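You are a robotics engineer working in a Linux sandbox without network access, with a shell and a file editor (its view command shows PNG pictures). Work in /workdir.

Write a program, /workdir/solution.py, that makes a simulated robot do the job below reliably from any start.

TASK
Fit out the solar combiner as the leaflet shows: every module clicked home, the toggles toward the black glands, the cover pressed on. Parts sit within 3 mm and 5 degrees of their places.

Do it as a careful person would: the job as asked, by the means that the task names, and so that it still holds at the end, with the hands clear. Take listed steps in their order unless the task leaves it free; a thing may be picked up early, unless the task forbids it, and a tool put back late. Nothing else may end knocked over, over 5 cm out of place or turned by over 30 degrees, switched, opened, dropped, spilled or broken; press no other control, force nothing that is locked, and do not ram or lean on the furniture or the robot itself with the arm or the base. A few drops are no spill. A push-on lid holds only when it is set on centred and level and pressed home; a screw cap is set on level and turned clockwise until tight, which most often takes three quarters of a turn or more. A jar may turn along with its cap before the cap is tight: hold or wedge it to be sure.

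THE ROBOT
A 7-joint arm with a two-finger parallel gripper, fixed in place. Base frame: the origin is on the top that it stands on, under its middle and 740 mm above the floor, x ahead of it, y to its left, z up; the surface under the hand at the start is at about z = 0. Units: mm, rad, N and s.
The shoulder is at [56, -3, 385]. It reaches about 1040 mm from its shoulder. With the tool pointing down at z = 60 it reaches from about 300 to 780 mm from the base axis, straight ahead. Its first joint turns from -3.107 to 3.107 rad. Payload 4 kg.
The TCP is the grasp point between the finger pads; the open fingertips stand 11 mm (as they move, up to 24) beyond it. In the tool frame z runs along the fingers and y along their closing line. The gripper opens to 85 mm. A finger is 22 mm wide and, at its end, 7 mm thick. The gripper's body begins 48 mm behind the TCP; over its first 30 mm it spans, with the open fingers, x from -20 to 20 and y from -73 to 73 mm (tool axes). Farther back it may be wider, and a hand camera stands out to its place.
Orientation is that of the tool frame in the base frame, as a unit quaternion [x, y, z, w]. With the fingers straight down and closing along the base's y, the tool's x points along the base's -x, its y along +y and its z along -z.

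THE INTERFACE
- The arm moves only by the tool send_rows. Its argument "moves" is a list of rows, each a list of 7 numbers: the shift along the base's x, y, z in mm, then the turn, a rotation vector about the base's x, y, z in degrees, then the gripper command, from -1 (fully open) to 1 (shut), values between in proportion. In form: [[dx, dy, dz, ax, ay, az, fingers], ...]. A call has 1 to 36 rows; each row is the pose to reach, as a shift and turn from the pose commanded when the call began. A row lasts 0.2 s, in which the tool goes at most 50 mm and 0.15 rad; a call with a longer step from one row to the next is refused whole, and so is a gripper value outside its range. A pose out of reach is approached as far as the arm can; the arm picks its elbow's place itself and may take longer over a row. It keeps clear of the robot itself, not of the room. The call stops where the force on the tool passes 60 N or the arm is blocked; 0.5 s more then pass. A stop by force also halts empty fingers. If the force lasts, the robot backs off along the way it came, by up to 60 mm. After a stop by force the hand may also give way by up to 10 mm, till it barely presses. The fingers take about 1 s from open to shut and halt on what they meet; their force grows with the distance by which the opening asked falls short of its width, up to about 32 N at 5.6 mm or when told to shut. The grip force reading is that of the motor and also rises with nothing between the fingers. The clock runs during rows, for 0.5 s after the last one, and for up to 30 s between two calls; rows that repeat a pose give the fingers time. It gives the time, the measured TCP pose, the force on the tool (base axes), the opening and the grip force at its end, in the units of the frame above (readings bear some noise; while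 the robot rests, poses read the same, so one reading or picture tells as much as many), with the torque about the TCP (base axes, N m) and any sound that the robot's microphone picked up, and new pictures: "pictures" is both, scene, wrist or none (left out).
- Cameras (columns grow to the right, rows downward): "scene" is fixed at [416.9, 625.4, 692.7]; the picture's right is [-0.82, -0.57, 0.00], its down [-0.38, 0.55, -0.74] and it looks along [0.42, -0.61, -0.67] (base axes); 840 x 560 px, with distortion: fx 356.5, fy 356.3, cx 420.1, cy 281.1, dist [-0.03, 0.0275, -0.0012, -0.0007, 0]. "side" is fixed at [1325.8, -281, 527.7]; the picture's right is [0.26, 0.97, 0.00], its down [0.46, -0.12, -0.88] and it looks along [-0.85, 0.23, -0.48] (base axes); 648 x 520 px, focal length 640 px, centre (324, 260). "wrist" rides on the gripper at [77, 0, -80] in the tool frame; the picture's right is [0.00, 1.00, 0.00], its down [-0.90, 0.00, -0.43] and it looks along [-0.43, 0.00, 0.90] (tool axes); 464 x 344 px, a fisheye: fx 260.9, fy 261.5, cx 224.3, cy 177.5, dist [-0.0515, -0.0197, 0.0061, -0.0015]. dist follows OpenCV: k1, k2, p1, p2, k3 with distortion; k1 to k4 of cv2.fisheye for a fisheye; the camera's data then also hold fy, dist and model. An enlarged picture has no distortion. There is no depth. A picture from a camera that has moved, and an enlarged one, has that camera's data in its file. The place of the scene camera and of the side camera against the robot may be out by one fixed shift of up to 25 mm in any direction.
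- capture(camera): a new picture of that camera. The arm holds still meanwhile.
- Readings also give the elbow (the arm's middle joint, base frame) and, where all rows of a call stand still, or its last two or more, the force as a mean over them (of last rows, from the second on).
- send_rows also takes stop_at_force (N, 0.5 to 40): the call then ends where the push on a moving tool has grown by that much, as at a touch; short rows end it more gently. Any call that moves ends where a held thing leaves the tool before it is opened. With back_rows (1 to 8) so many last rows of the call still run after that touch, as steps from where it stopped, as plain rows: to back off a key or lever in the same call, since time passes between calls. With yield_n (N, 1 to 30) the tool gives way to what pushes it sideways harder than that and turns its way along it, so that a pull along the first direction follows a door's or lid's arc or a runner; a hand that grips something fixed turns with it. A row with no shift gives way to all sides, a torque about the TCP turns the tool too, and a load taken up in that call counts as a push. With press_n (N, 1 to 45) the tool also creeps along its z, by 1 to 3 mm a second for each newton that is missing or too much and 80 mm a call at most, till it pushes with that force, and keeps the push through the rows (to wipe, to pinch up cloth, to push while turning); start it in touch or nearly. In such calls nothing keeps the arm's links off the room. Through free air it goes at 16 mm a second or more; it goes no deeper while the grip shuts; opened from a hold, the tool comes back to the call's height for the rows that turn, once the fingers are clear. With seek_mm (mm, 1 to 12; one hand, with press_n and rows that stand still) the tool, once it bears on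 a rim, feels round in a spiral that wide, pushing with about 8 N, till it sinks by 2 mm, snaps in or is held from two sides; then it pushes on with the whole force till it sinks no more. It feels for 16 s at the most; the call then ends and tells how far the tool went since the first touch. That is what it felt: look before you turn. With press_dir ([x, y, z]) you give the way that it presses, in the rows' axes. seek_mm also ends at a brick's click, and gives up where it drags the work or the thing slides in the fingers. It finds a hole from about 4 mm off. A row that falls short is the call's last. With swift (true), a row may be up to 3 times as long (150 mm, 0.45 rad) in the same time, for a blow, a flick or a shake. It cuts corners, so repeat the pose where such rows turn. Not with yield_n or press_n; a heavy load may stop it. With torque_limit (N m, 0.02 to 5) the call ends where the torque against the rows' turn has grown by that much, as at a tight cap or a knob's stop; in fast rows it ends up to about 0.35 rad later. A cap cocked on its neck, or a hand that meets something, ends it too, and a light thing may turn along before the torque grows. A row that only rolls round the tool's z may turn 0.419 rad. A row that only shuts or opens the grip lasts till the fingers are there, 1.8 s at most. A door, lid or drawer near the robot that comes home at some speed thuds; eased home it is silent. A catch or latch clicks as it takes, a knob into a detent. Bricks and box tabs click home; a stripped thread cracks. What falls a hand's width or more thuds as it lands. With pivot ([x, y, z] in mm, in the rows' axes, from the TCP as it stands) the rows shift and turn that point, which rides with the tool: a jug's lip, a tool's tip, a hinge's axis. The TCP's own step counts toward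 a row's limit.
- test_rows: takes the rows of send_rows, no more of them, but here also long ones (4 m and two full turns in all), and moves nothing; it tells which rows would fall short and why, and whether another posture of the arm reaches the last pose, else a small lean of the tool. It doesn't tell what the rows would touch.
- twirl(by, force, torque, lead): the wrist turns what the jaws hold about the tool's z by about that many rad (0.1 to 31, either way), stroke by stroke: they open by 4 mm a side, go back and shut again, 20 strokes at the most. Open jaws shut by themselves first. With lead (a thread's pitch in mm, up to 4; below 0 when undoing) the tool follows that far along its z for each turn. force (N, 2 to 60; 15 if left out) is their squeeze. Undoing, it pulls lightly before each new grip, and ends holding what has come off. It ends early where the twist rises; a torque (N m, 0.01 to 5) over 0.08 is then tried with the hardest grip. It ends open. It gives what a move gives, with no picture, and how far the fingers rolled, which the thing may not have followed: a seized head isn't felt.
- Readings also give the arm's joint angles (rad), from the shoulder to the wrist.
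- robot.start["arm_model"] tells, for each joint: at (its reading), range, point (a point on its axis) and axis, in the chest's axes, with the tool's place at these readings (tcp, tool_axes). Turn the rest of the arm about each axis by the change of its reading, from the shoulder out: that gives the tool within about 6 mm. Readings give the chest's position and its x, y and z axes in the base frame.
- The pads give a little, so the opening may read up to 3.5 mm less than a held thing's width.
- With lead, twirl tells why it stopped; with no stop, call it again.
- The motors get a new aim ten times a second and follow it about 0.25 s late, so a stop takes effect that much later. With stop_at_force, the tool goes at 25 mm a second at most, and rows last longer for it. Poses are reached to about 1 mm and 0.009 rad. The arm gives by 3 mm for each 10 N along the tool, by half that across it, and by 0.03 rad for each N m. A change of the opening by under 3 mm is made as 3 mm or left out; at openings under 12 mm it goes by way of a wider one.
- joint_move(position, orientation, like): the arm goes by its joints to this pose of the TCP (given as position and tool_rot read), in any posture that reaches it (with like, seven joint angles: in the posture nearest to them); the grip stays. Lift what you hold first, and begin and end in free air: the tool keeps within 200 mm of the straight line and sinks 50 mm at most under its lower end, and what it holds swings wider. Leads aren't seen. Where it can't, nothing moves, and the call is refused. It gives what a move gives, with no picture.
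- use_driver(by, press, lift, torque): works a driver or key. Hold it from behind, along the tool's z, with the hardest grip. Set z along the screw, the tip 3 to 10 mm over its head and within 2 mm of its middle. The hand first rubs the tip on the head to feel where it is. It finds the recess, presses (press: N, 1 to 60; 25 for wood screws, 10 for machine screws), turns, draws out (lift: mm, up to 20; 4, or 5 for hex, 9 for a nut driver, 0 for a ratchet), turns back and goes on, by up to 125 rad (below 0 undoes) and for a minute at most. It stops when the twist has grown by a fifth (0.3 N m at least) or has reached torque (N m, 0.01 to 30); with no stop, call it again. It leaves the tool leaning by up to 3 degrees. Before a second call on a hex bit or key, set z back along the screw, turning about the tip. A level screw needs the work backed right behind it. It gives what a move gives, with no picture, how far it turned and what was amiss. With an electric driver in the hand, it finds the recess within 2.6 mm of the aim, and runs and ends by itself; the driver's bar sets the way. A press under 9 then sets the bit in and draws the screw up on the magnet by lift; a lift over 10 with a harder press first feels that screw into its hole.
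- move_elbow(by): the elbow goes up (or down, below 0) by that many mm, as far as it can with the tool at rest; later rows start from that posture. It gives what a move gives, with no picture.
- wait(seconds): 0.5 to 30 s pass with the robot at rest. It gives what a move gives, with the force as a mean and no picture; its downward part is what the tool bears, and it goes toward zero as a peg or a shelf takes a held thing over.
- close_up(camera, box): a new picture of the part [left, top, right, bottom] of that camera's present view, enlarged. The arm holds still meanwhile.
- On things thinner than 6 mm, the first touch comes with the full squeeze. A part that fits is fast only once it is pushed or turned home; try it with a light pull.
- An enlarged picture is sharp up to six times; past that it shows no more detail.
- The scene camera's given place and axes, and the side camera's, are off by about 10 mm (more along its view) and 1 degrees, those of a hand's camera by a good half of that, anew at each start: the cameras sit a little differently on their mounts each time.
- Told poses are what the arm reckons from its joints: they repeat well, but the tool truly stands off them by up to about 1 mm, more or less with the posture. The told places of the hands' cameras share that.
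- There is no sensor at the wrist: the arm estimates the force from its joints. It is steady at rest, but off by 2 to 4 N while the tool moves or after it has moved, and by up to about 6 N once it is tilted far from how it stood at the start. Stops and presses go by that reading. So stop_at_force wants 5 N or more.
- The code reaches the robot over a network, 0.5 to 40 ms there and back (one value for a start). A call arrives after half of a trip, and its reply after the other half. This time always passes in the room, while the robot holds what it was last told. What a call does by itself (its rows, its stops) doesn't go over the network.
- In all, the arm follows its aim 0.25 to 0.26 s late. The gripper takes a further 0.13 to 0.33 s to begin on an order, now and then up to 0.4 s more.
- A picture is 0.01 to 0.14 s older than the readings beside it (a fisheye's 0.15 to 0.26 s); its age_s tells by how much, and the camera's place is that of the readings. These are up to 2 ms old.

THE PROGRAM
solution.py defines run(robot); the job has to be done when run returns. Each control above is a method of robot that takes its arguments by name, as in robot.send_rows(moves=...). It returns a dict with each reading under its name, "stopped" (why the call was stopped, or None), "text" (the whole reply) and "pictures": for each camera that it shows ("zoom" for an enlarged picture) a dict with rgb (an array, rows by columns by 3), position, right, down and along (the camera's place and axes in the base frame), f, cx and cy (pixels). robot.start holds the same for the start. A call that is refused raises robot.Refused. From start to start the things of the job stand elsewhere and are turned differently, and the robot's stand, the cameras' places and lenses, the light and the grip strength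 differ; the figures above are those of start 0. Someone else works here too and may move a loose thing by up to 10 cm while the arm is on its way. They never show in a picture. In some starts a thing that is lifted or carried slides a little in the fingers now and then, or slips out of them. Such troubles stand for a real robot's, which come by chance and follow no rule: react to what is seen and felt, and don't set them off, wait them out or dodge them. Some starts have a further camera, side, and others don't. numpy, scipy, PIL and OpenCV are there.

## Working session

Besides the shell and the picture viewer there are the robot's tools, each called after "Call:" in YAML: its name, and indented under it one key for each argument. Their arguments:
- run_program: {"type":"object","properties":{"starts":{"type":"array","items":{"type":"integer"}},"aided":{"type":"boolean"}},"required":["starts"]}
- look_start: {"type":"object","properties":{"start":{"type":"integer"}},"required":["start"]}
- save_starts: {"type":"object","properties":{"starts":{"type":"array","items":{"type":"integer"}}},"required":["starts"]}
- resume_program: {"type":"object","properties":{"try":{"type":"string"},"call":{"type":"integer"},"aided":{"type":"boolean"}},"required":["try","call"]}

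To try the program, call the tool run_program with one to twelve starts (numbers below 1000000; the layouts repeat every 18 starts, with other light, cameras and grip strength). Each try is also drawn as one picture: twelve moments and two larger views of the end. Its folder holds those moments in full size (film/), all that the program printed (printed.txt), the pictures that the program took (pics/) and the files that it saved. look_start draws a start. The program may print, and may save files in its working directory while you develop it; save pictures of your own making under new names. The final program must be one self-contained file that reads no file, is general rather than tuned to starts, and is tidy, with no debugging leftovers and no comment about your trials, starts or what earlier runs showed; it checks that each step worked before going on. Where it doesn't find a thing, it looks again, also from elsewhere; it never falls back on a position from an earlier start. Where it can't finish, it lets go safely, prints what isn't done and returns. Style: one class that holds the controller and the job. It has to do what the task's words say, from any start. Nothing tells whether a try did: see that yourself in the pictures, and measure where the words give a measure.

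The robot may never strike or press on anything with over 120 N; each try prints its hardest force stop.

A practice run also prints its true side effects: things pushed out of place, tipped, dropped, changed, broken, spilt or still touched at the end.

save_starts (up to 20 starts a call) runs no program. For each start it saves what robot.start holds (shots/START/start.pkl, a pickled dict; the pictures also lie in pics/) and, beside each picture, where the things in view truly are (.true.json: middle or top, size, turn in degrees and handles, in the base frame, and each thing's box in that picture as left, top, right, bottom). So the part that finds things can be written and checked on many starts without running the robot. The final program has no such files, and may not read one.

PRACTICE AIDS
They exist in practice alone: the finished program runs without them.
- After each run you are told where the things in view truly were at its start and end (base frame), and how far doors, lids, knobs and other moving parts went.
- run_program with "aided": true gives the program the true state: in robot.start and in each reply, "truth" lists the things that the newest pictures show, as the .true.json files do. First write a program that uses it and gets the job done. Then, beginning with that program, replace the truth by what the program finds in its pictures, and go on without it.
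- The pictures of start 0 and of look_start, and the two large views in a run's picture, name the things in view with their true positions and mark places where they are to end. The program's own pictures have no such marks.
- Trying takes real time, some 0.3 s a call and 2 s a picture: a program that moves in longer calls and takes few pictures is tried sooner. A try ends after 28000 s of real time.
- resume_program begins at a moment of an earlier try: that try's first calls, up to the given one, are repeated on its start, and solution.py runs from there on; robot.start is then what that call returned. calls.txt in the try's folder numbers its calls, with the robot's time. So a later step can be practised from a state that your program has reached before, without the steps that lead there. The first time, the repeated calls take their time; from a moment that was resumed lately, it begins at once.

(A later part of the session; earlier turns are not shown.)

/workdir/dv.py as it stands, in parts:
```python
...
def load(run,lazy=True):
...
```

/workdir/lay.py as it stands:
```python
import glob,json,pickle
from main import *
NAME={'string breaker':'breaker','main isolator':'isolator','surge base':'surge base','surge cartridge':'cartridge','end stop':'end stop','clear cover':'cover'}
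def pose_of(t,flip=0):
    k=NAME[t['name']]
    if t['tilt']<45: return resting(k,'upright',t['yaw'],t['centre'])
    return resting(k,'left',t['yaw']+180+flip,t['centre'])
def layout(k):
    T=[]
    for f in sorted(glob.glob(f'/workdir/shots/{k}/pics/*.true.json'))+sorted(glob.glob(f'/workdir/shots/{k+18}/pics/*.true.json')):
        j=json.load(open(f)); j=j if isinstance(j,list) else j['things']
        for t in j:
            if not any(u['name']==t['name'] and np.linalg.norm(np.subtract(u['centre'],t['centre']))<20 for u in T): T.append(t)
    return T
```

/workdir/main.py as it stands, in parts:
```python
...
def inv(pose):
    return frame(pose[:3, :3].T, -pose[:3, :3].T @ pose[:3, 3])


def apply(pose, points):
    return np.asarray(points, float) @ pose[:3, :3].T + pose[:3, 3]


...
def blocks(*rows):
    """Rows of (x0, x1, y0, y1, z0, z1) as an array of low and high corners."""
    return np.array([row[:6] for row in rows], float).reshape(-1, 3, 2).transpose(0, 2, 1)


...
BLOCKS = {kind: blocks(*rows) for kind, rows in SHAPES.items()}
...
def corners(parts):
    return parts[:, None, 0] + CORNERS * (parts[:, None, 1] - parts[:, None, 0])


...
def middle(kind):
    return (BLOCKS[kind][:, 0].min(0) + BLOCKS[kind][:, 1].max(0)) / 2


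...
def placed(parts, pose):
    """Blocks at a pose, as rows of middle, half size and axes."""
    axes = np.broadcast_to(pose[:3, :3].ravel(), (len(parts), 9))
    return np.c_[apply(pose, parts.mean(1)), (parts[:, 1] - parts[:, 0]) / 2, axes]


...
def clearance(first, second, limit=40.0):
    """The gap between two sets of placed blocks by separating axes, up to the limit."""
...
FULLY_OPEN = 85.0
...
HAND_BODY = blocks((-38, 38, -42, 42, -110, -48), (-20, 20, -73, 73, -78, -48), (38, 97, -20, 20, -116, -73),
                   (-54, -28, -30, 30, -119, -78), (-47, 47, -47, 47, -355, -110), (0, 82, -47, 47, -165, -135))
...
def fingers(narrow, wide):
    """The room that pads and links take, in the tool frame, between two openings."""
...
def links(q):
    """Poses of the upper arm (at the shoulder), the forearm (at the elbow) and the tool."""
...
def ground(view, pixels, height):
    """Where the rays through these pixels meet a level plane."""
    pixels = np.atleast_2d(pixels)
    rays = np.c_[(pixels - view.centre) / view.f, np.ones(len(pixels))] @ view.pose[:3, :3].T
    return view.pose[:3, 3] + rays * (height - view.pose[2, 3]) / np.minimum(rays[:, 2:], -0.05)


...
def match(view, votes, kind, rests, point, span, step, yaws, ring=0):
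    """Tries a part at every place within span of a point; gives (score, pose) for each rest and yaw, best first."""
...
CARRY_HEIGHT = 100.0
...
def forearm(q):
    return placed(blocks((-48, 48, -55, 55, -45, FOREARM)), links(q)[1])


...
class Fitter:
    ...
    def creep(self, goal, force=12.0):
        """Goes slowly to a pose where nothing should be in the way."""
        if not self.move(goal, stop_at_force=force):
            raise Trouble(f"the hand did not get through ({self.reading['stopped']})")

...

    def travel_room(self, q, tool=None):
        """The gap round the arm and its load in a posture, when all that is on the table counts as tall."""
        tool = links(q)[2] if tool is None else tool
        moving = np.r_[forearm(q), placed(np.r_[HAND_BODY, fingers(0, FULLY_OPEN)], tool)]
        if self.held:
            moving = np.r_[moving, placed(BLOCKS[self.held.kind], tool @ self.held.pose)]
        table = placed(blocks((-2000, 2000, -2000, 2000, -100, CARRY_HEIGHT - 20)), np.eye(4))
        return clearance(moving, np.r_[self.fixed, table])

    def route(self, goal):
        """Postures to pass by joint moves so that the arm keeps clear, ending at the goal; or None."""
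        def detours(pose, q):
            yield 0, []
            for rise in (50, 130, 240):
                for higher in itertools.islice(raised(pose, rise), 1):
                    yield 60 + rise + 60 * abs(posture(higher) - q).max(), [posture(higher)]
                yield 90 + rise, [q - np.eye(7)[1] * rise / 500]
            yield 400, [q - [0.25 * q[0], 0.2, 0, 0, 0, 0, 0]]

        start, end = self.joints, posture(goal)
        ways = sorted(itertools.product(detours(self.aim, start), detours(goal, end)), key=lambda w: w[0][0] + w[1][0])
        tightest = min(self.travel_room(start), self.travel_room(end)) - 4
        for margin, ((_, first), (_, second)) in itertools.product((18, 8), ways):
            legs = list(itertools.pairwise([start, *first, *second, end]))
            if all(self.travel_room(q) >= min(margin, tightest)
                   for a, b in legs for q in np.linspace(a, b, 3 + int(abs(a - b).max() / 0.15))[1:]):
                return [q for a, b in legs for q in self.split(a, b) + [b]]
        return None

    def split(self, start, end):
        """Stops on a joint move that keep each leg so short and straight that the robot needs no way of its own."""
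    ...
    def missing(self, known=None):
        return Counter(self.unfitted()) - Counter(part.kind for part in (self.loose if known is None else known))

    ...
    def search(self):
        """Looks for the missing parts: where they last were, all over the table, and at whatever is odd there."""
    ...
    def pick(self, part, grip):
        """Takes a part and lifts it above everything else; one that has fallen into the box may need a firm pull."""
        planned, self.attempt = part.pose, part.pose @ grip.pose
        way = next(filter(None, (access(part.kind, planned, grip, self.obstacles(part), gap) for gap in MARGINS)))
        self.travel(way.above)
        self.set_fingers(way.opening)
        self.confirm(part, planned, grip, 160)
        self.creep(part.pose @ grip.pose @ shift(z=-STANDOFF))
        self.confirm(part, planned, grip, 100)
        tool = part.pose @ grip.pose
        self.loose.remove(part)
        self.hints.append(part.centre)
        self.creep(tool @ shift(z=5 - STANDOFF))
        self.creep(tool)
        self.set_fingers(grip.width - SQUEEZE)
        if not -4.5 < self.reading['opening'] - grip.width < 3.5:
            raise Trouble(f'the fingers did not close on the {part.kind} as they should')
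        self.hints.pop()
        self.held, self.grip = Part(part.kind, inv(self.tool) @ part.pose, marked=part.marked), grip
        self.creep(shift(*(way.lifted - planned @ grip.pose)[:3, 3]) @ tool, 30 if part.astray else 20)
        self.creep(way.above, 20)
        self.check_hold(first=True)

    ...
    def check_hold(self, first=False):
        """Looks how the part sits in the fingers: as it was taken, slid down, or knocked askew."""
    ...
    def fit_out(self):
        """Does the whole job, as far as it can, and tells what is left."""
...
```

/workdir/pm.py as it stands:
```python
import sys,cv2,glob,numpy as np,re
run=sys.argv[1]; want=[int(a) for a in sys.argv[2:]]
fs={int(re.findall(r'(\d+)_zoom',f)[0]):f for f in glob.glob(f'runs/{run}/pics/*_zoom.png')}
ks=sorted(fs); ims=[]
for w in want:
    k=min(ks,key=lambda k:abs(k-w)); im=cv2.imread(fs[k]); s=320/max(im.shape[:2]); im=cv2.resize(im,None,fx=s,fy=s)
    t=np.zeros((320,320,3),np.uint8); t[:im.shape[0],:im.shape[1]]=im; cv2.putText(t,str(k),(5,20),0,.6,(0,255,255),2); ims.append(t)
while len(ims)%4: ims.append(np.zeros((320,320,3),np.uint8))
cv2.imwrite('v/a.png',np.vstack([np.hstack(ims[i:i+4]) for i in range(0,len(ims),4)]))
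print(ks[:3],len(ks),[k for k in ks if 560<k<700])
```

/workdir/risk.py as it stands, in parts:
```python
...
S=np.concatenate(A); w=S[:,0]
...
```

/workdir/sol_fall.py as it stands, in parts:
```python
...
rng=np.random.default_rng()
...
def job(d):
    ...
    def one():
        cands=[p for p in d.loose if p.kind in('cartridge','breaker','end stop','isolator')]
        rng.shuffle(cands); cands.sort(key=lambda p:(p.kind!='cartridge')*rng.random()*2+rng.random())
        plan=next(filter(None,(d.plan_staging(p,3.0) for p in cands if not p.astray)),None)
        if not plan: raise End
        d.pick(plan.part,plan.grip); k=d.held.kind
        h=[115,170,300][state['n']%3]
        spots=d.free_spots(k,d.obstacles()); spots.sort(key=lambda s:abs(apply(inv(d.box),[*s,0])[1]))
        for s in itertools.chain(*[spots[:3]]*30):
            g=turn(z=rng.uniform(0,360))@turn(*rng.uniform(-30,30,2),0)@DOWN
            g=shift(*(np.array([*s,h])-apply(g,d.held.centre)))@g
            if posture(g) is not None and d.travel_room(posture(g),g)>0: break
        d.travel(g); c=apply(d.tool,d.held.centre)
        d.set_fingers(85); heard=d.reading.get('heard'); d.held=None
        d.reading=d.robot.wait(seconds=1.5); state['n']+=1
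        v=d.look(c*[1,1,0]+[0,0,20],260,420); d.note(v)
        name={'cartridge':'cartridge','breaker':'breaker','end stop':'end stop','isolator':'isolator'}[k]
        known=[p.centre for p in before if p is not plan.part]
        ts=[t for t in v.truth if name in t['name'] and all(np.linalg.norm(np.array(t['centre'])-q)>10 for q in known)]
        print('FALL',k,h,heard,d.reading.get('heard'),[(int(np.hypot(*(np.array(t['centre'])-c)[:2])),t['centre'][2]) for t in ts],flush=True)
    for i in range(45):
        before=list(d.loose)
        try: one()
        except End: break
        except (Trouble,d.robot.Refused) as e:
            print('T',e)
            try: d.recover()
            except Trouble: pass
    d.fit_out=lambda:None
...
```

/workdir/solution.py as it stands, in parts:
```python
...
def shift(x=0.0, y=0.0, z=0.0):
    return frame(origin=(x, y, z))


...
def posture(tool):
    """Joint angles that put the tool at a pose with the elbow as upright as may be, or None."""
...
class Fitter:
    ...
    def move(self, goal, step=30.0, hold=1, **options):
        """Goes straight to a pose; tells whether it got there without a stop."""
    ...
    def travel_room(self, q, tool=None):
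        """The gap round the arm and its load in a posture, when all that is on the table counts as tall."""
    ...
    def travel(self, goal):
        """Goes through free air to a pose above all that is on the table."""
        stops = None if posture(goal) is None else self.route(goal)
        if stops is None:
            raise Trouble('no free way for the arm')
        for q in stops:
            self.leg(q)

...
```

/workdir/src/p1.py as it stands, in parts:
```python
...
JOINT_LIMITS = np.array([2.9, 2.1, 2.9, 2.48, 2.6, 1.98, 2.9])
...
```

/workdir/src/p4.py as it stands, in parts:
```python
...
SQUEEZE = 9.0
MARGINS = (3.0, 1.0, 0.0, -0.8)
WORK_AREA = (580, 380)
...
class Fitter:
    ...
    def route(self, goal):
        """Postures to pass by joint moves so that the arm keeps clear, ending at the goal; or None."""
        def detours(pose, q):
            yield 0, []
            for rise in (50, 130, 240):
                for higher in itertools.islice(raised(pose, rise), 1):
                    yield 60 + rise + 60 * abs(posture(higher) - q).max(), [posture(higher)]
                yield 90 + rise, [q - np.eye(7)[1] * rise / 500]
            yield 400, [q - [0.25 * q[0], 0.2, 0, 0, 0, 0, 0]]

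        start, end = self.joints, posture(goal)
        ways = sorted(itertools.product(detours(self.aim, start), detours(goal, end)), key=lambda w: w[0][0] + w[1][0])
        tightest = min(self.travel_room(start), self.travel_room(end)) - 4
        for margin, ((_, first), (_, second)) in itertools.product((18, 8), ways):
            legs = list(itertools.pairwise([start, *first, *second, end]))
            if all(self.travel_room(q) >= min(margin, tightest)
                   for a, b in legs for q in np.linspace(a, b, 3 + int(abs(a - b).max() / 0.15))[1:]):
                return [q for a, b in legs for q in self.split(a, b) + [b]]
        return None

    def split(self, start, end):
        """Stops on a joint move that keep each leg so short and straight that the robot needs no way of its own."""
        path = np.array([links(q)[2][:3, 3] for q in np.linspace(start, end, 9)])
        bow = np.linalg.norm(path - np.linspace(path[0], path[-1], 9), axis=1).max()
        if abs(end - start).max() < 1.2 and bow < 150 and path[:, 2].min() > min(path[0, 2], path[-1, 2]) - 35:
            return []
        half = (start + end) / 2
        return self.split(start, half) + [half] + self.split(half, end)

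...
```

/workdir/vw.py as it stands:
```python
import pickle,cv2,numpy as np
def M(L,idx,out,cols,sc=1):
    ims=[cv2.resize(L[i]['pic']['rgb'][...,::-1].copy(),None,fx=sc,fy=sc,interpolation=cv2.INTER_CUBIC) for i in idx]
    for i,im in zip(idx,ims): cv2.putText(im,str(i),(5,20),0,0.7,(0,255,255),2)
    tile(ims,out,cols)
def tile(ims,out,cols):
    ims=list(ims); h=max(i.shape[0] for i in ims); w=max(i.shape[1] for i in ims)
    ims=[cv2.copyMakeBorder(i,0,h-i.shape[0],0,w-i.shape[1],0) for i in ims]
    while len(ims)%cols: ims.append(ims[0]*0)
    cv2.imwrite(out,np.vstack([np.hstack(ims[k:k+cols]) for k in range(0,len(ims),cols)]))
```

```bash
cd /workdir; awk '$4=="send_rows"{printf "%s:%s ",$1,$2}' runs/057_start306/calls.txt | tr ' ' '\n' | awk -F: '$2>1250 && $2<1800' | tr '\n' ' '; ls runs/057_start306/pics | grep png | sed 's/_.*//' | sort -n | awk '$1>850 && $1<1130' | tr '\n' ' '
```

```text
752:1252.7 755:1254.8 756:1257.1 757:1258.6 758:1261.4 759:1264.5 767:1276.2 768:1278.2 771:1281.9 772:1283.2 773:1285.8 776:1290.2 782:1299.4 785:1304.6 788:1306.8 789:1309.1 790:1311.2 791:1313.9 792:1317.0 796:1325.5 797:1326.4 798:1327.4 809:1348.8 812:1353.5 815:1355.6 816:1357.9 817:1359.8 818:1362.5 819:1365.7 829:1387.1 830:1389.0 833:1392.8 834:1394.1 835:1396.7 838:1401.4 845:1413.4 848:1418.6 851:1420.6 852:1423.0 853:1425.0 854:1427.7 855:1430.8 861:1441.3 862:1442.2 863:1443.1 878:1470.1 881:1475.5 884:1477.5 885:1479.8 886:1481.2 887:1483.9 888:1487.1 894:1497.1 895:1498.0 896:1498.9 1066:1766.1 1067:1767.7 856 863 866 873 876 883 891 895 900 904 910 913 920 930 934 937 940 944 947 954 964 967 970 973 977 981 984 987 990 993 996 999 1002 1005 1008 1011 1014 1017 1021 1024 1027 1030 1037 1040 1043 1046 1049 1053 1056 1059 1062 1065 1068 1071 1077 1081 1086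 1089 1092 1095 1098 1102 1105 1111 1115 1118 1121 1124 1127 
```

View /workdir/runs/057_start306/film.png

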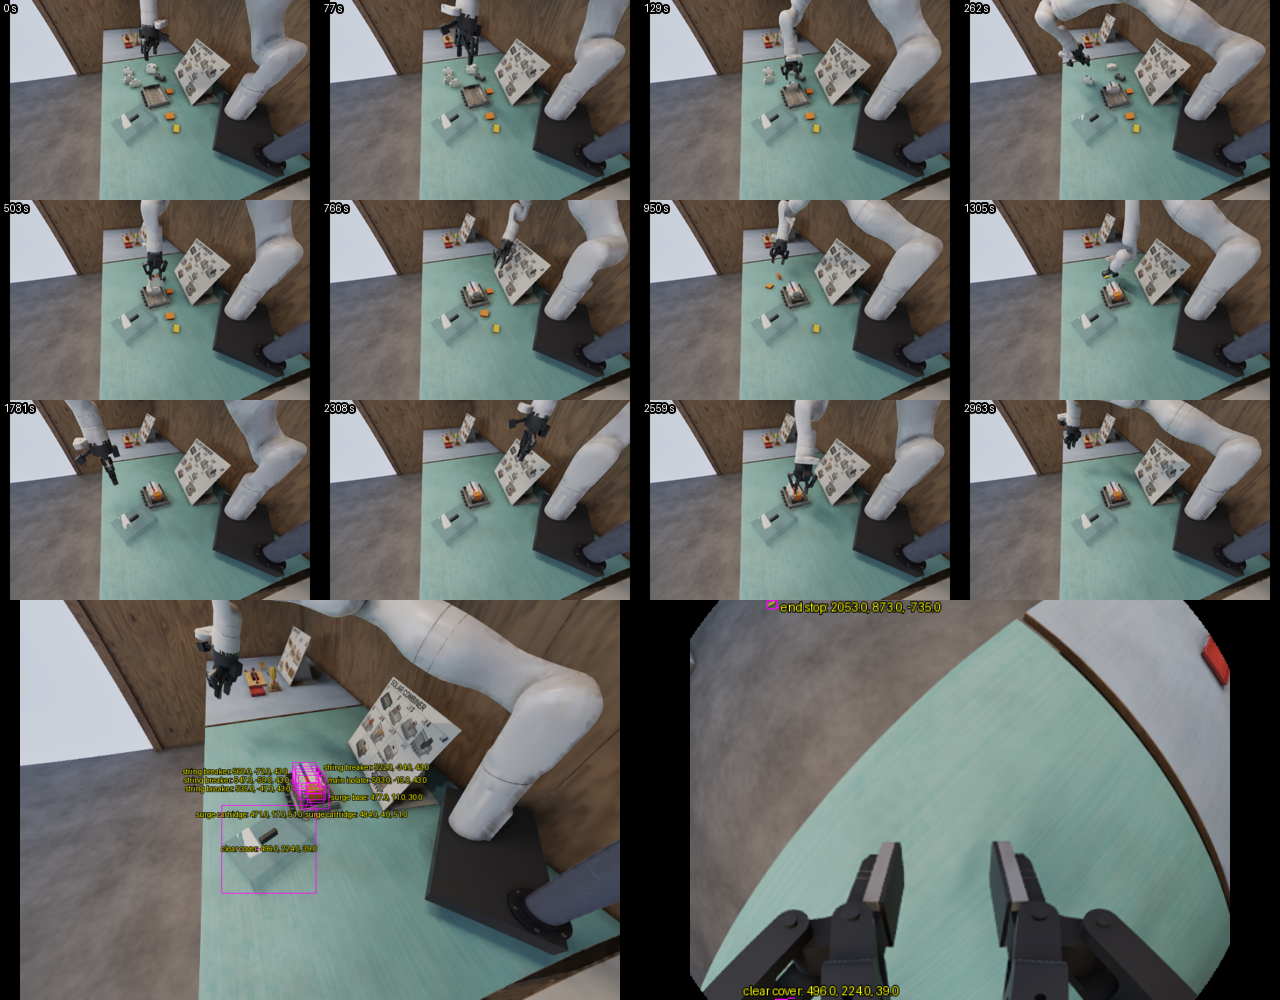

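```bash
cd /workdir; sed -n '876,899p' runs/057_start306/calls.txt | tr '\n' ';'; python3 pm.py 057_start306 930 934 944 947 954 964 967 970 >/dev/null; python3 - <<'E'
import json
for k in (930,934,944,947,954,964,967,970):
    d=json.load(open(f'/workdir/runs/057_start306/pics/{k}_zoom.json')); print(k,[round(x) for x in d['position']],[round(x,2) for x in d['along']])
E
```

```text
876 1464.2 s close_up;877 1468.8 s joint_move;878 1470.1 s send_rows;879 1471.1 s wait;880 1471.2 s close_up;881 1475.5 s send_rows;882 1476.5 s wait;883 1476.5 s close_up;884 1477.5 s send_rows;885 1479.8 s send_rows;886 1481.2 s send_rows;887 1483.9 s send_rows;888 1487.1 s send_rows;889 1488.1 s wait;890 1488.1 s close_up;891 1490.6 s joint_move;892 1493.0 s joint_move;893 1495.7 s joint_move;894 1497.1 s send_rows;895 1498.0 s send_rows;896 1498.9 s send_rows;897 1501.9 s joint_move;898 1503.0 s wait;899 1503.0 s close_up;930 [695, -146, 350] [-0.13, 0.23, -0.96]
934 [761, -90, 339] [-0.39, -0.33, -0.86]
944 [835, -254, 244] [0.37, -0.2, -0.91]
947 [804, -237, 162] [0.37, -0.2, -0.91]
954 [835, -254, 244] [0.37, -0.2, -0.91]
964 [812, -82, 350] [-0.25, 0.09, -0.96]
967 [812, -82, 350] [-0.25, 0.09, -0.96]
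970 [768, -8, 339] [-0.01, 0.0, -1.0]
```

View /workdir/v/a.png

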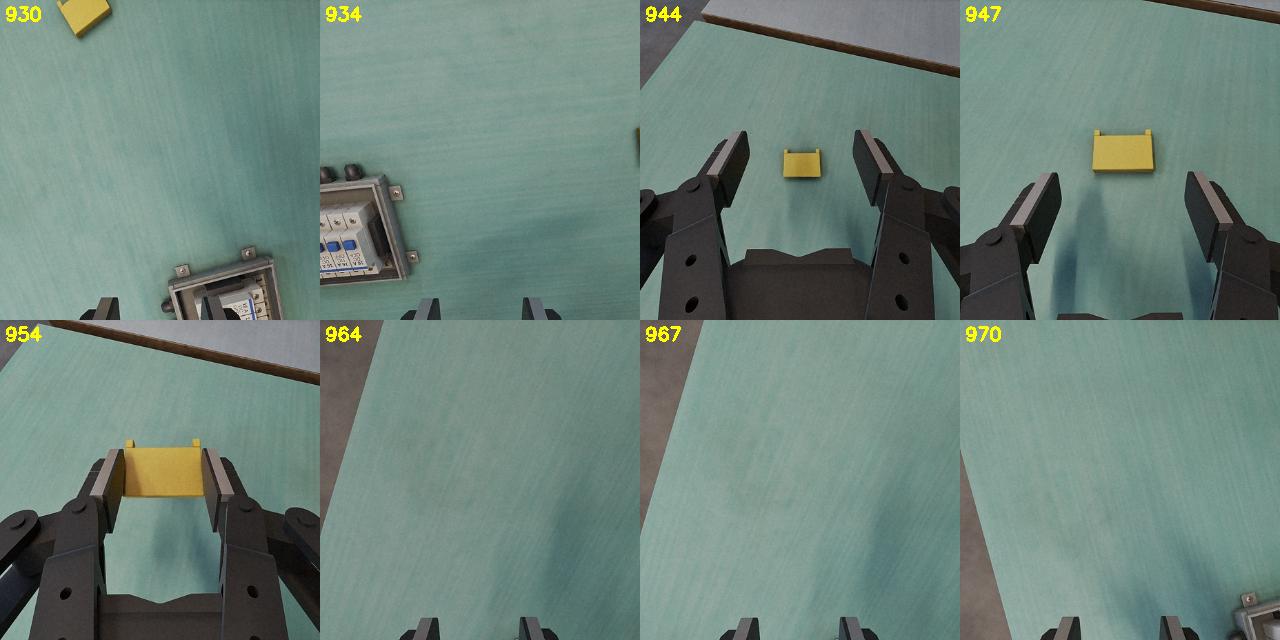

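```bash
cd /workdir; cat > t77.py <<'E'
from dv import *
import re,os,collections
from lay import NAME
R=[]
for r in sorted(glob.glob('runs/0[2-5]*/out.txt')):
    o=open(r).read().splitlines(); name=r.split('/')[1]
    if not any('left the tool' in l for l in o) or not os.path.exists(r[:-7]+'start.pkl'): continue
    try: L=load(name,False)
    except Exception: continue
    V=L['views']; n=0; tilt=None
    for l in o:
        m=re.match(r'\[(\d+) ',l)
        if m: n=int(m[1])
        if 'PICK' in l: tilt=int(l.split()[-1]); w=l.split()[-3]; npick=n; kind=l.split('PICK ')[1][:5]
        if l.startswith('Trouble') and 'left the tool' in l:
            after=[v for v in V if v.n>max(n,npick+6) and not v.held]
            before=[v for v in V if v.n<after[0].n] if after else None
            if not before: continue
            a=after[0]; hint=ground(a,a.size/2,20)[0]
            known=[apply(k[1],middle(k[0])) for k in a.known+a.seated]
            ts=[t for v in after[:12] for t in v.truth or [] if NAME.get(t['name'],'')[:5]==kind and all(np.linalg.norm(np.array(t['centre'])-q)>10 for q in known)]
            if ts: R.append((kind,tilt,w,int(np.hypot(*(np.array(ts[0]['centre'])-hint)[:2])),'j' if 'arm did' in l else 'r'))
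            else: R.append((kind,tilt,w,-1,'j' if 'arm did' in l else 'r'))
D=collections.defaultdict(list)
for k,t,w,d,j in R: D[k].append((d,j,t))
for k,v in D.items(): print(k,' '.join(f'{d}{j}{t}' for d,j,t in sorted(v)))
E
python3 t77.py
```

```text
isola 10j0 18j45 21j0 33r0 47r0 48r0 82j10 85j0 93j45 107r0 139r0 184r45 202r0 236j25 252j0 252j0 262j45 264j0 320r0 381j45 384j0 392r5
surge 28r45 30j0 33r0 33r45 37j45 44j45 45j0 62j0 66j0 71j0 181j17 205j0 225j30 249j40 339j45 342r0 346j45 373r0 737j45
cover -1r0 33r0 38j10 50j0 54r0 61r0 64r0 72r0 76j0 112j0 161j45 201r0 223r0 294j31 306r0 319r0 368r0
break 3j40 18r45 23r45 28j5 29r0 30j0 30r0 30r0 30r0 32j45 33j45 35r0 40j25 42j0 43r0 59j25 70r2 75j45 80r0 85j8 92j0 97r0 115j35 123j0 127j0 135r0 163r0 163r0 166r0 173r0 178j0 198r0 199r0 199r0 201r0 208r0 208r0 217r0 227r0 242r0 252j45 260j0 274j35 281r0 288r0 295r5 308r0 361r0 440r45 612r10
cartr 22j45 52j0 71j45 99r45 105j0 140j0 142j45 146j0 159j0 220j0 244j0 345r0 347r0 416j0 464j0 607r45
end s 29j45 38j45 40r45 52r45 81j0 116j0 118j45 128r45 135j0 281r0 294r0 366r45 425j5
```

```bash
cd /workdir; sed -i "s#runs/0\[2-5\]\*/out.txt#runs/0[45]*/out.txt#; s#if ts: R.append#if name<'045': continue\n            if ts: R.append#" t77.py; python3 t77.py
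```

```text
break 29r0 30r0 40j25 59j25 70r2 75j45 80r0 92j0 97r0 123j0 127j0 135r0 163r0 163r0 166r0 178j0 198r0 199r0 199r0 201r0 208r0 208r0 242r0 260j0 274j35 288r0 295r5
cartr 22j45 105j0 140j0 142j45 146j0 159j0 220j0 416j0 464j0
isola 10j0 21j0 47r0 48r0 82j10 85j0 107r0 139r0 184r45 202r0 252j0 252j0 264j0 381j45 384j0
surge 28r45 37j45 45j0 66j0 71j0 346j45 373r0 737j45
cover -1r0 61r0 306r0 319r0
end s 52r45 81j0 294r0 366r45
```

```bash
cd /workdir; cat > t78.py <<'E'
import re,glob,collections,numpy as np
D=collections.defaultdict(list)
for r in sorted(glob.glob('runs/0[2-5]*/out.txt')):
    o=open(r).read().splitlines(); last=None; stage=None
    for i,l in enumerate(o):
        m=re.search(r'PICK (.{5}):\w+\((-?\d+),(-?\d+)\).* w (\S+) tilt (\d+)',l)
        if m: last=m; stage='lift'
        if 'put_down' in l or 'push_home' in l: stage='later'
        if l.startswith('Trouble') and 'left the tool' in l and stage=='lift':
            for k in o[i+1:i+25]:
                if 'PICK' in k: break
                n=re.search(r'note.*\+.*'+last[1]+r':\w+\((-?\d+),(-?\d+)\)',k)
                if n: D[last[1]].append((int(np.hypot(int(n[1])-int(last[2]),int(n[2])-int(last[3]))),int(last[5]))); break
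for k,v in D.items(): print(k,' '.join(f'{d}/{t}' for d,t in sorted(v)))
E
python3 t78.py
```

```text
surge 1/0 1/0 1/0 1/45 1/45 2/25 5/0 20/45 85/0
break 0/5 1/0 1/0 1/0 1/0 1/0 1/0 1/10 1/45 1/45 2/0 2/0 3/0 5/0 6/0 7/0 7/0 7/0 9/0 12/45 15/0 18/0 19/0 22/0 27/0 31/0 36/0 36/0 41/0 51/0
cover 0/0 1/0 1/0 1/0 2/0 2/0 2/0 2/0 2/0 6/0 12/0 13/0 20/0
cartr 1/0 1/45 6/0 6/45 28/0 41/0 88/0
isola 0/0 0/0 5/0 7/0 9/0 56/0 61/0
end s 0/0 3/0 34/45 39/45
```

```bash
cd /workdir; grep -c FALL runs/055_start*/out.txt; grep FALL runs/055_start211/out.txt | head -3; python3 - <<'E'
s=open('sol_fall.py').read()
s=s.replace("('cartridge','breaker','end stop','isolator')]","('cartridge','end stop')]").replace("(p.kind!='cartridge')*rng.random()*2+rng.random()","(p.kind=='cartridge')*0.3+rng.random()")
s=s.replace("[115,170,300][state['n']%3]","[65,95,125,160][state['n']%4]").replace("range(45)","range(80)")
s=s.replace("d.travel(g); c=","d.travel(shift(z=max(0,150-h))@g); d.move(g,stop_at_force=10); c=").replace("if posture(g) is not None and d.travel_room(posture(g),g)>0: break","u=shift(z=max(0,150-h))@g\n            if posture(g) is not None and posture(u) is not None and abs(posture(g)-posture(u)).max()<.7 and d.travel_room(posture(u),u)>0: break")
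s=s.replace("if not plan: raise End","if not plan:\n            d.search(); state['x']=state.get('x',0)+1\n            if state['x']>3: raise End\n            return")
open('sol_fall.py','w').write(s)
E
cp sol_fall.py solution.py
```

```text
runs/055_start207/out.txt:20
runs/055_start211/out.txt:25
FALL isolator 115 thud None [(25, 18.0)]
FALL cartridge 170 thud None [(93, 9.0)]
FALL breaker 300 thud None [(249, 9.0), (346, 36.0)]
```

Call:
run_program:
  starts: [208,209]
  aided: true

```text
start 208: the program ran to its end; ended at 1188 s after 628 calls; force stops 0; side effects: none; picture: runs/058_start208/film.png
truly, at the start (base frame, mm): string breaker middle [477.0, 34.0, 36.0], turned 77.0 degrees; string breaker middle [355.0, 57.0, 36.0], turned 46.0 degrees; string breaker middle [438.0, -51.0, 36.0], turned 15.0 degrees; string breaker middle [207.0, -20.0, 36.0], turned 70.0 degrees; main isolator middle [311.0, 251.0, 18.0], turned 11.0 degrees; surge base middle [154.0, 184.0, 18.0], turned 53.0 degrees; surge cartridge middle [603.0, 158.0, 9.0], turned 175.0 degrees; surge cartridge middle [403.0, 325.0, 9.0], turned -114.0 degrees; end stop middle [676.0, 266.0, 5.0], turned -32.0 degrees; clear cover middle [617.0, 446.0, 39.0], turned 48.0 degrees; leaflet middle [267.0, 474.0, 133.0], turned 45.0 degrees
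truly, at the end (base frame, mm): string breaker middle [477.0, 34.0, 36.0], turned 77.0 degrees; string breaker middle [355.0, 57.0, 36.0], turned 46.0 degrees; string breaker middle [438.0, -51.0, 36.0], turned 15.0 degrees; string breaker middle [207.0, -20.0, 36.0], turned 70.0 degrees; main isolator middle [311.0, 251.0, 18.0], turned 11.0 degrees; surge base middle [154.0, 184.0, 18.0], turned 53.0 degrees; surge cartridge middle [523.0, 354.0, 9.0], turned -72.0 degrees; surge cartridge middle [469.0, 337.0, 9.0], turned -62.0 degrees; end stop middle [528.0, 305.0, 8.0], turned 38.0 degrees; clear cover middle [617.0, 446.0, 39.0], turned 48.0 degrees
done seated 0 picks 24 troubles 0 cpu 113 wall 497

start 209: the program ran to its end; ended at 399 s after 213 calls; force stops 0; side effects: none; picture: runs/058_start209/film.png
truly, at the start (base frame, mm): string breaker middle [640.0, 45.0, 36.0], turned 158.0 degrees; string breaker middle [697.0, 11.0, 36.0], turned 174.0 degrees; string breaker middle [774.0, -119.0, 36.0], turned 179.0 degrees; string breaker middle [835.0, -23.0, 36.0], turned -168.0 degrees; main isolator middle [693.0, -233.0, 18.0], turned -18.0 degrees; surge base middle [671.0, -122.0, 18.0], turned 123.0 degrees; surge cartridge middle [187.0, -202.0, 9.0], turned 127.0 degrees; surge cartridge middle [255.0, 22.0, 9.0], turned -81.0 degrees; end stop middle [273.0, -96.0, 5.0], turned 22.0 degrees; clear cover middle [341.0, -220.0, 39.0], turned 5.0 degrees
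truly, at the end (base frame, mm): string breaker middle [640.0, 45.0, 36.0], turned 158.0 degrees; string breaker middle [697.0, 11.0, 36.0], turned 174.0 degrees; string breaker middle [774.0, -119.0, 36.0], turned 179.0 degrees; string breaker middle [835.0, -23.0, 36.0], turned -168.0 degrees; main isolator middle [693.0, -233.0, 18.0], turned -18.0 degrees; surge base middle [671.0, -123.0, 18.0], turned 122.0 degrees; surge cartridge middle [679.0, -56.0, 9.0], turned -148.0 degrees; surge cartridge middle [622.0, -108.0, 21.0], turned -77.0 degrees; end stop middle [587.0, -78.0, 19.0], turned 178.0 degrees; clear cover middle [341.0, -220.0, 39.0], turned 5.0 degrees; leaflet middle [492.0, -411.0, 133.0], turned -179.0 degrees
done seated 0 picks 4 troubles 0 cpu 72 wall 192
```

```bash
cd /workdir; cat > fs.py <<'E'
import sys,re,collections
D=collections.defaultdict(list)
for l in sys.stdin:
    m=re.match(r'FALL (\D+) (\d+) (.*) (\[.*\])',l); ts=eval(m[4]); D[int(m[2])].append((min(ts) if ts else (-1,0),m[1][0],m[3].count('thud')))
for h,v in sorted(D.items()): print(h,len(v),' '.join(f'{k}{d[0]}'+('!'*(d[1]<0))+('+'*(t>1)) for d,k,t in sorted(v)))
E
cat runs/058_start*/out.txt | grep FALL | python3 fs.py; grep -c "^T " runs/058*/out.txt;  grep -h "^T " runs/058*/out.txt | cut -c1-70 | sort | uniq -c
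```

```text
65 6 c10 c17 c46 e48 c62 c64
95 6 e8 c35 c42 e56 e84 c92
125 5 e27 c27 c47 e56 c77
160 4 c15 c16 e104 c119
runs/058_start208/out.txt:6
runs/058_start209/out.txt:1
      7 T the cartridge is not where it was
```

```bash
cd /workdir; cp -r src src_v5; cp main.py main_v5.py; python3 - <<'E'
s=open('src/p4.py').read()
old=s[s.index("    def travel_room(self"):s.index("    def route(self")]
new='''    def skyline(self):
        """The room to travel above: all that is on the table counts as tall, unless a load is better kept low.

        Then the box counts, and each loose part wherever someone may have moved it.
        """
        if not self.held or self.missing().total() > 1:
            return placed(blocks((-2000, 2000, -2000, 2000, -100, CARRY_HEIGHT - 20)), np.eye(4))
        rows = [(-2000, 2000, -2000, 2000, -100, 35), (-140, 140, -115, 105, 0, CARRY_HEIGHT - 20)]
        for part in self.loose:
            points = apply(inv(self.box) @ part.pose, corners(BLOCKS[part.kind])).reshape(-1, 3)
            rows.append(np.c_[points.min(0) - 110, points.max(0) + [110, 110, 3]].ravel())
        return placed(blocks(*rows), self.box)

    def travel_room(self, q, tool=None):
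        """The gap round the arm and its load in a posture."""
        tool = links(q)[2] if tool is None else tool
        moving = np.r_[forearm(q), placed(np.r_[HAND_BODY, fingers(0, FULLY_OPEN)], tool)]
        if self.held:
            moving = np.r_[moving, placed(BLOCKS[self.held.kind], tool @ self.held.pose)]
        return clearance(moving, np.r_[self.fixed, self.skyline()])

    def carrying_pose(self, way):
        """The lowest pose on the way up from a part's place at which the loaded hand has room to travel."""
        for pose in np.linspace(way.lifted, way.above, 5):
            if posture(pose) is not None and self.travel_room(posture(pose), pose) > 24:
                break
        return pose

'''
s=s.replace(old,new)
s=s.replace("for rise in (50, 130, 240):","for rise in (30, 65, 130, 240):").replace("abs(a - b).max() / 0.15","abs(a - b).max() / 0.08")
open('src/p4.py','w').write(s)
s=open('src/p5.py').read()
s=s.replace("""        self.creep(way.above, 20)
        self.check_hold(first=True)""","""        self.creep(self.carrying_pose(way), 20)
        self.check_hold(first=True)""")
s=s.replace("""        self.travel(way.above)
        self.check_hold()
""","""        self.travel(self.carrying_pose(way))
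        self.check_hold()
""")
s=s.replace("Takes a part and lifts it above everything else;","Takes a part and lifts it clear;")
open('src/p5.py','w').write(s)
E
./build.sh; python3 --version; cat >> risk.py <<'E'
E
sed -i "s/s.S.append((dt,c\[2\],d,np.exp(-d\/(m\*np.cos(th))).mean()\/2,what,c\[1\]))/s.S.append((dt,c[2],d,np.exp(-d\/(m*np.cos(th))).mean()\/2,what,s.held.kind in('cartridge','end stop')))/" risk.py; cat >> risk.py <<'E'
for light in (0,1):
    T=S[(S[:,5]==light)&(S[:,4]==0)]; o=np.argsort(T[:,1]); c=np.cumsum(T[o,0])/T[:,0].sum()
    print('light' if light else 'heavy','travel time',round(T[:,0].sum()/36),'heights',[int(T[o,1][np.searchsorted(c,p)]) for p in (.1,.25,.5,.75,.9,.97)],'risk',round((T[:,0]*T[:,3]).sum()/36,3))
E
time python3 risk.py | tail -5; cp main.py /tmp/new.py; cp main_v5.py main.py; python3 risk.py | tail -2; ./build.sh
```

```text
Python 3.13.15
ok 36 picks 777 risk% 0.281 time 350 total 0.981
h [(100, 50, 3), (130, 24, 14), (160, 19, 33), (200, 3, 18), (250, 1, 13), (300, 0, 8), (900, 0, 8)]
d [(50, 0, 0), (100, 0, 10), (150, 5, 27), (200, 15, 33), (300, 20, 18), (900, 57, 8)]
heavy travel time 68 heights [105, 123, 141, 147, 165, 213] risk 0.48
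light travel time 56 heights [101, 114, 128, 146, 178, 245] risk 0.401
heavy travel time 66 heights [129, 142, 145, 162, 183, 245] risk 0.607
light travel time 54 heights [118, 129, 144, 163, 200, 248] risk 0.545
real	1m47.042s
user	1m45.928s
sys	0m0.196s
```

```bash
cd /workdir; python3 - <<'E'
s=open('src/p4.py').read()
old="""        moving = np.r_[forearm(q), placed(np.r_[HAND_BODY, fingers(0, FULLY_OPEN)], tool)]
"""
new="""        span = (self.grip.width, self.grip.width) if self.held else (0, FULLY_OPEN)
        moving = np.r_[forearm(q), placed(np.r_[HAND_BODY, fingers(*span)], tool)]
"""
assert old in s
open('src/p4.py','w').write(s.replace(old,new))
E
./build.sh; cat > t79.py <<'E'
from mock import *
class R(Mock):
    def put_down(s,rest): s.H=[]; a=apply(inv(s.box)@s.tool,s.held.centre); k=s.held.kind; super().put_down(rest); b=apply(inv(s.box),s.loose[-1].centre); k in('cartridge','end stop') and O.append(f'{k[0]}{rest[0]}({a[0]:.0f},{a[1]:.0f},{a[2]:.0f})>({b[0]:.0f},{b[1]:.0f}) '+','.join(map(str,s.H)))
    def leg(s,q):
        if s.held and hasattr(s,'H'): s.H.append(int(max(apply(links(x)[2],s.held.centre)[2] for x in np.linspace(s.joints,q,5)[1:])))
        super().leg(q)
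for k in range(0,18,2):
    O=[]; m=R(k,np.random.default_rng(100+k),0.)
    with contextlib.redirect_stdout(io.StringIO()): m.fit_out()
    print(k,' | '.join(O))
E
python3 t79.py
```

```text
0 cl(5,101,119)>(-234,-7) 114,103 | cu(207,20,119)>(6,-187) 248,221,141 | cu(-234,-7,74)>(-234,-7) 103,102,97,94,89 | el(291,22,114)>(-234,-8) 109,134,118 | eu(-234,-8,69)>(-234,-8) 79,90,101,111,104
2 cu(-145,-209,74)>(-219,-136) 103,100,90,86,86 | cu(71,-130,119)>(-219,-136) 114,102,110,131,123 | el(-59,-131,114)>(-189,-137) 114 | eu(-189,-137,114)>(-189,-137) 113,112,113,112
4 cl(76,-135,119)>(-224,47) 114,96 | cu(-23,112,119)>(-194,-103) 358,305,175 | cu(-224,47,74)>(-224,47) 83,95,106,116,108 | eu(203,-135,114)>(-225,46) 144,131,251,207
6 cu(130,-179,89)>(209,-47) 264,212,161,153 | cu(-22,-180,89)>(209,-47) 123,371,313 | el(323,-61,115)>(209,-18) 114 | eu(209,-18,114)>(209,-18) 124,135,146,156,149
8 cu(164,-46,119)>(-245,80) 290,240,146,138 | cu(-57,154,119)>(-245,80) 241,208,116 | eu(362,-81,114)>(-245,79) 179,129,176,160
10 cu(80,-111,119)>(-219,-109) 133,160,198,246,212 | cu(57,149,119)>(51,191) 116,112,119,131 | el(208,-86,114)>(81,190) 114 | eu(81,190,114)>(81,190) 144,127,156,149
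12 cl(-7,-148,119)>(390,-160) 118 | cl(-117,-109,119)>(-210,110) 118,111 | cu(390,-160,119)>(390,-160) 128,139,151,161,153 | cu(-210,110,104)>(390,-160) 189,162,196,179 | el(129,145,114)>(390,-160) 114 | eu(390,-160,114)>(390,-160) 116,120,124,126
14 cu(126,157,119)>(-221,82) 212,174,276,231 | cu(240,-229,119)>(319,-188) 129,140,151,161,153 | eu(-52,-214,84)>(319,-188) 149,128,189,173
16 cu(48,125,119)>(-192,-160) 129,141,154,166,149 | cl(227,-178,119)>(-192,-160) 106,73 | cu(-199,-150,89)>(-192,-160) 98,112,128,146,138 | el(110,-241,70)>(-193,-161) 84 | eu(-193,-161,70)>(-193,-161) 76,86,99,111,104
```

```bash
cd /workdir; python3 - <<'E'
s=open('src/p4.py').read()
old=s[s.index("        start, end = self.joints, posture(goal)\n"):s.index("    def split(self")]
new='''        start, end = self.joints, posture(goal)
        pairs = sorted(itertools.product(detours(self.aim, start), detours(goal, end)), key=lambda p: p[0][0] + p[1][0])
        ways = [level_way(start, end, level) for level in CARRY_LEVELS if self.held]
        ways += [first + second for (_, first), (_, second) in pairs]
        tightest = min(self.travel_room(start), self.travel_room(end)) - 4
        for margin, way in itertools.product((18, 8), ways):
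            legs = list(itertools.pairwise([start, *way, end]))
            if all(self.travel_room(q) >= min(margin, tightest)
                   for a, b in legs for q in np.linspace(a, b, 3 + int(abs(a - b).max() / 0.08))[1:]):
                return [q for a, b in legs for q in self.split(a, b) + [b]]
        return None

'''
s=s.replace(old,new).replace("for rise in (30, 65, 130, 240):","for rise in (50, 130, 240):")
s=s.replace("MARGINS = (3.0","CARRY_LEVELS = (0, 100, 120, 140, 165, 195)\nMARGINS = (3.0")
open('src/p4.py','w').write(s)
s=open('src/p1.py').read()
s+='''

def steered(q, target):
    """The posture with the same bend of the wrist that brings the TCP nearest to a target."""
    arm, bounds = [0, 1, 3], ([-JOINT_LIMITS[0], 0, 0.2], JOINT_LIMITS[[0, 1, 3]])

    def changed(angles):
        return q + (angles - q[arm]) @ np.eye(7)[arm]

    return changed(least_squares(lambda angles: links(changed(angles))[2][:3, 3] - target, np.clip(q[arm], *bounds),
                                 bounds=bounds, xtol=1e-3).x)


def level_way(start, end, level):
    """Postures between two others by which the TCP keeps to the straight line, but not below a level."""
    count = 2 + int(abs(end - start).max() / 0.8)
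    line = np.linspace(links(start)[2][:3, 3], links(end)[2][:3, 3], count)
    return [steered(q, [x, y, max(z, level)]) for k, (q, (x, y, z)) in enumerate(zip(np.linspace(start, end, count), line))
            if 0 < k < count - 1 or z < level - 5]
'''
open('src/p1.py','w').write(s)
E
./build.sh; python3 t79.py | cut -c1-250; python3 risk.py | tail -5
```

```text
0 cl(5,101,119)>(-234,-7) 125,125,125,112 | cu(207,20,119)>(6,-187) 148,146,148,153,148 | cu(-234,-7,74)>(-234,-7) 84,84,86,88,87 | el(291,22,114)>(-234,-8) 120,121,121,108 | eu(-234,-8,69)>(-234,-8) 79,80,83,86,87,85
2 cu(-145,-209,74)>(-219,-136) 82,84,86,89,91,90 | cu(71,-130,119)>(-219,-136) 148,148,149,151,153,154,141 | el(-59,-131,114)>(-189,-137) 114 | eu(-189,-137,114)>(-189,-137) 113,113,113,112
4 cl(76,-135,119)>(-224,47) 125,125,125,112 | cu(-23,112,119)>(-194,-103) 148,147,148,155,146 | cu(-224,47,74)>(-224,47) 84,84,86,88,87 | eu(203,-135,114)>(-225,46) 144,143,147,152,134
6 cu(130,-179,89)>(209,-47) 147,147,156,150 | cu(-22,-180,89)>(209,-47) 149,146,146,153,148 | el(323,-61,115)>(209,-18) 114,114 | eu(209,-18,114)>(209,-18) 144,145,148,151,152,145
8 cu(164,-46,119)>(-245,80) 148,145,148,154,144 | cu(-57,154,119)>(-245,80) 148,147,149,153,136 | eu(362,-81,114)>(-245,79) 143,141,143,147,153,142
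10 cu(80,-111,119)>(-219,-109) 147,148,150,153,156,146 | cu(57,149,119)>(51,191) 120,123,127,131 | el(208,-86,114)>(81,190) 114,114 | eu(81,190,114)>(81,190) 144,142,145,151,145
12 cl(-7,-148,119)>(390,-160) 118 | cl(-117,-109,119)>(-210,110) 115,101 | cu(390,-160,119)>(390,-160) 148,149,151,152,153,148 | cu(-210,110,104)>(390,-160) 148,147,153,147 | el(129,145,114)>(390,-160) 114,114 | eu(390,-160,114)>(390,-160) 116,120,12
14 cu(126,157,119)>(-221,82) 148,145,148,154,141 | cu(240,-229,119)>(319,-188) 148,149,151,152,153,148 | eu(-52,-214,84)>(319,-188) 145,143,152,145
16 cu(48,125,119)>(-192,-160) 148,149,151,153,153,140 | cl(227,-178,119)>(-192,-160) 124,124,124,112 | cu(-199,-150,89)>(-192,-160) 103,104,106,109,116 | el(110,-241,70)>(-193,-161) 77,84 | eu(-193,-161,70)>(-193,-161) 79,80,83,85,87,85
ok 36 picks 777 risk% 0.172 time 356 total 0.611
h [(100, 50, 4), (130, 24, 20), (160, 20, 49), (200, 4, 24), (250, 0, 0), (300, 0, 0), (900, 0, 0)]
d [(50, 0, 0), (100, 0, 1), (150, 5, 28), (200, 14, 39), (300, 21, 22), (900, 58, 7)]
heavy travel time 74 heights [106, 119, 143, 155, 161, 174] risk 0.325
light travel time 59 heights [91, 113, 129, 143, 149, 153] risk 0.192
```

```bash
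cd /workdir; python3 - <<'E'
s=open('src/p1.py').read()
old=s[s.index("    count = 2 + int(abs(end - start).max() / 0.8)"):]
new='''    count = 2 + int(abs(end - start).max() / 0.8)
    line = np.linspace(links(start)[2][:3, 3], links(end)[2][:3, 3], count)
    stops = enumerate(zip(np.linspace(start, end, count), line))
    return [steered(q, [x, y, max(z, level)]) for k, (q, (x, y, z)) in stops if 0 < k < count - 1 or z < level - 5]
'''
open('src/p1.py','w').write(s.replace(old,new))
E
./build.sh; awk 'length>120' main.py; python3 mock.py 5 0.2 | grep -v "ok.*V   [0-9]*$"; cp sol_dev.py solution.py
```

```text
(no output)
```

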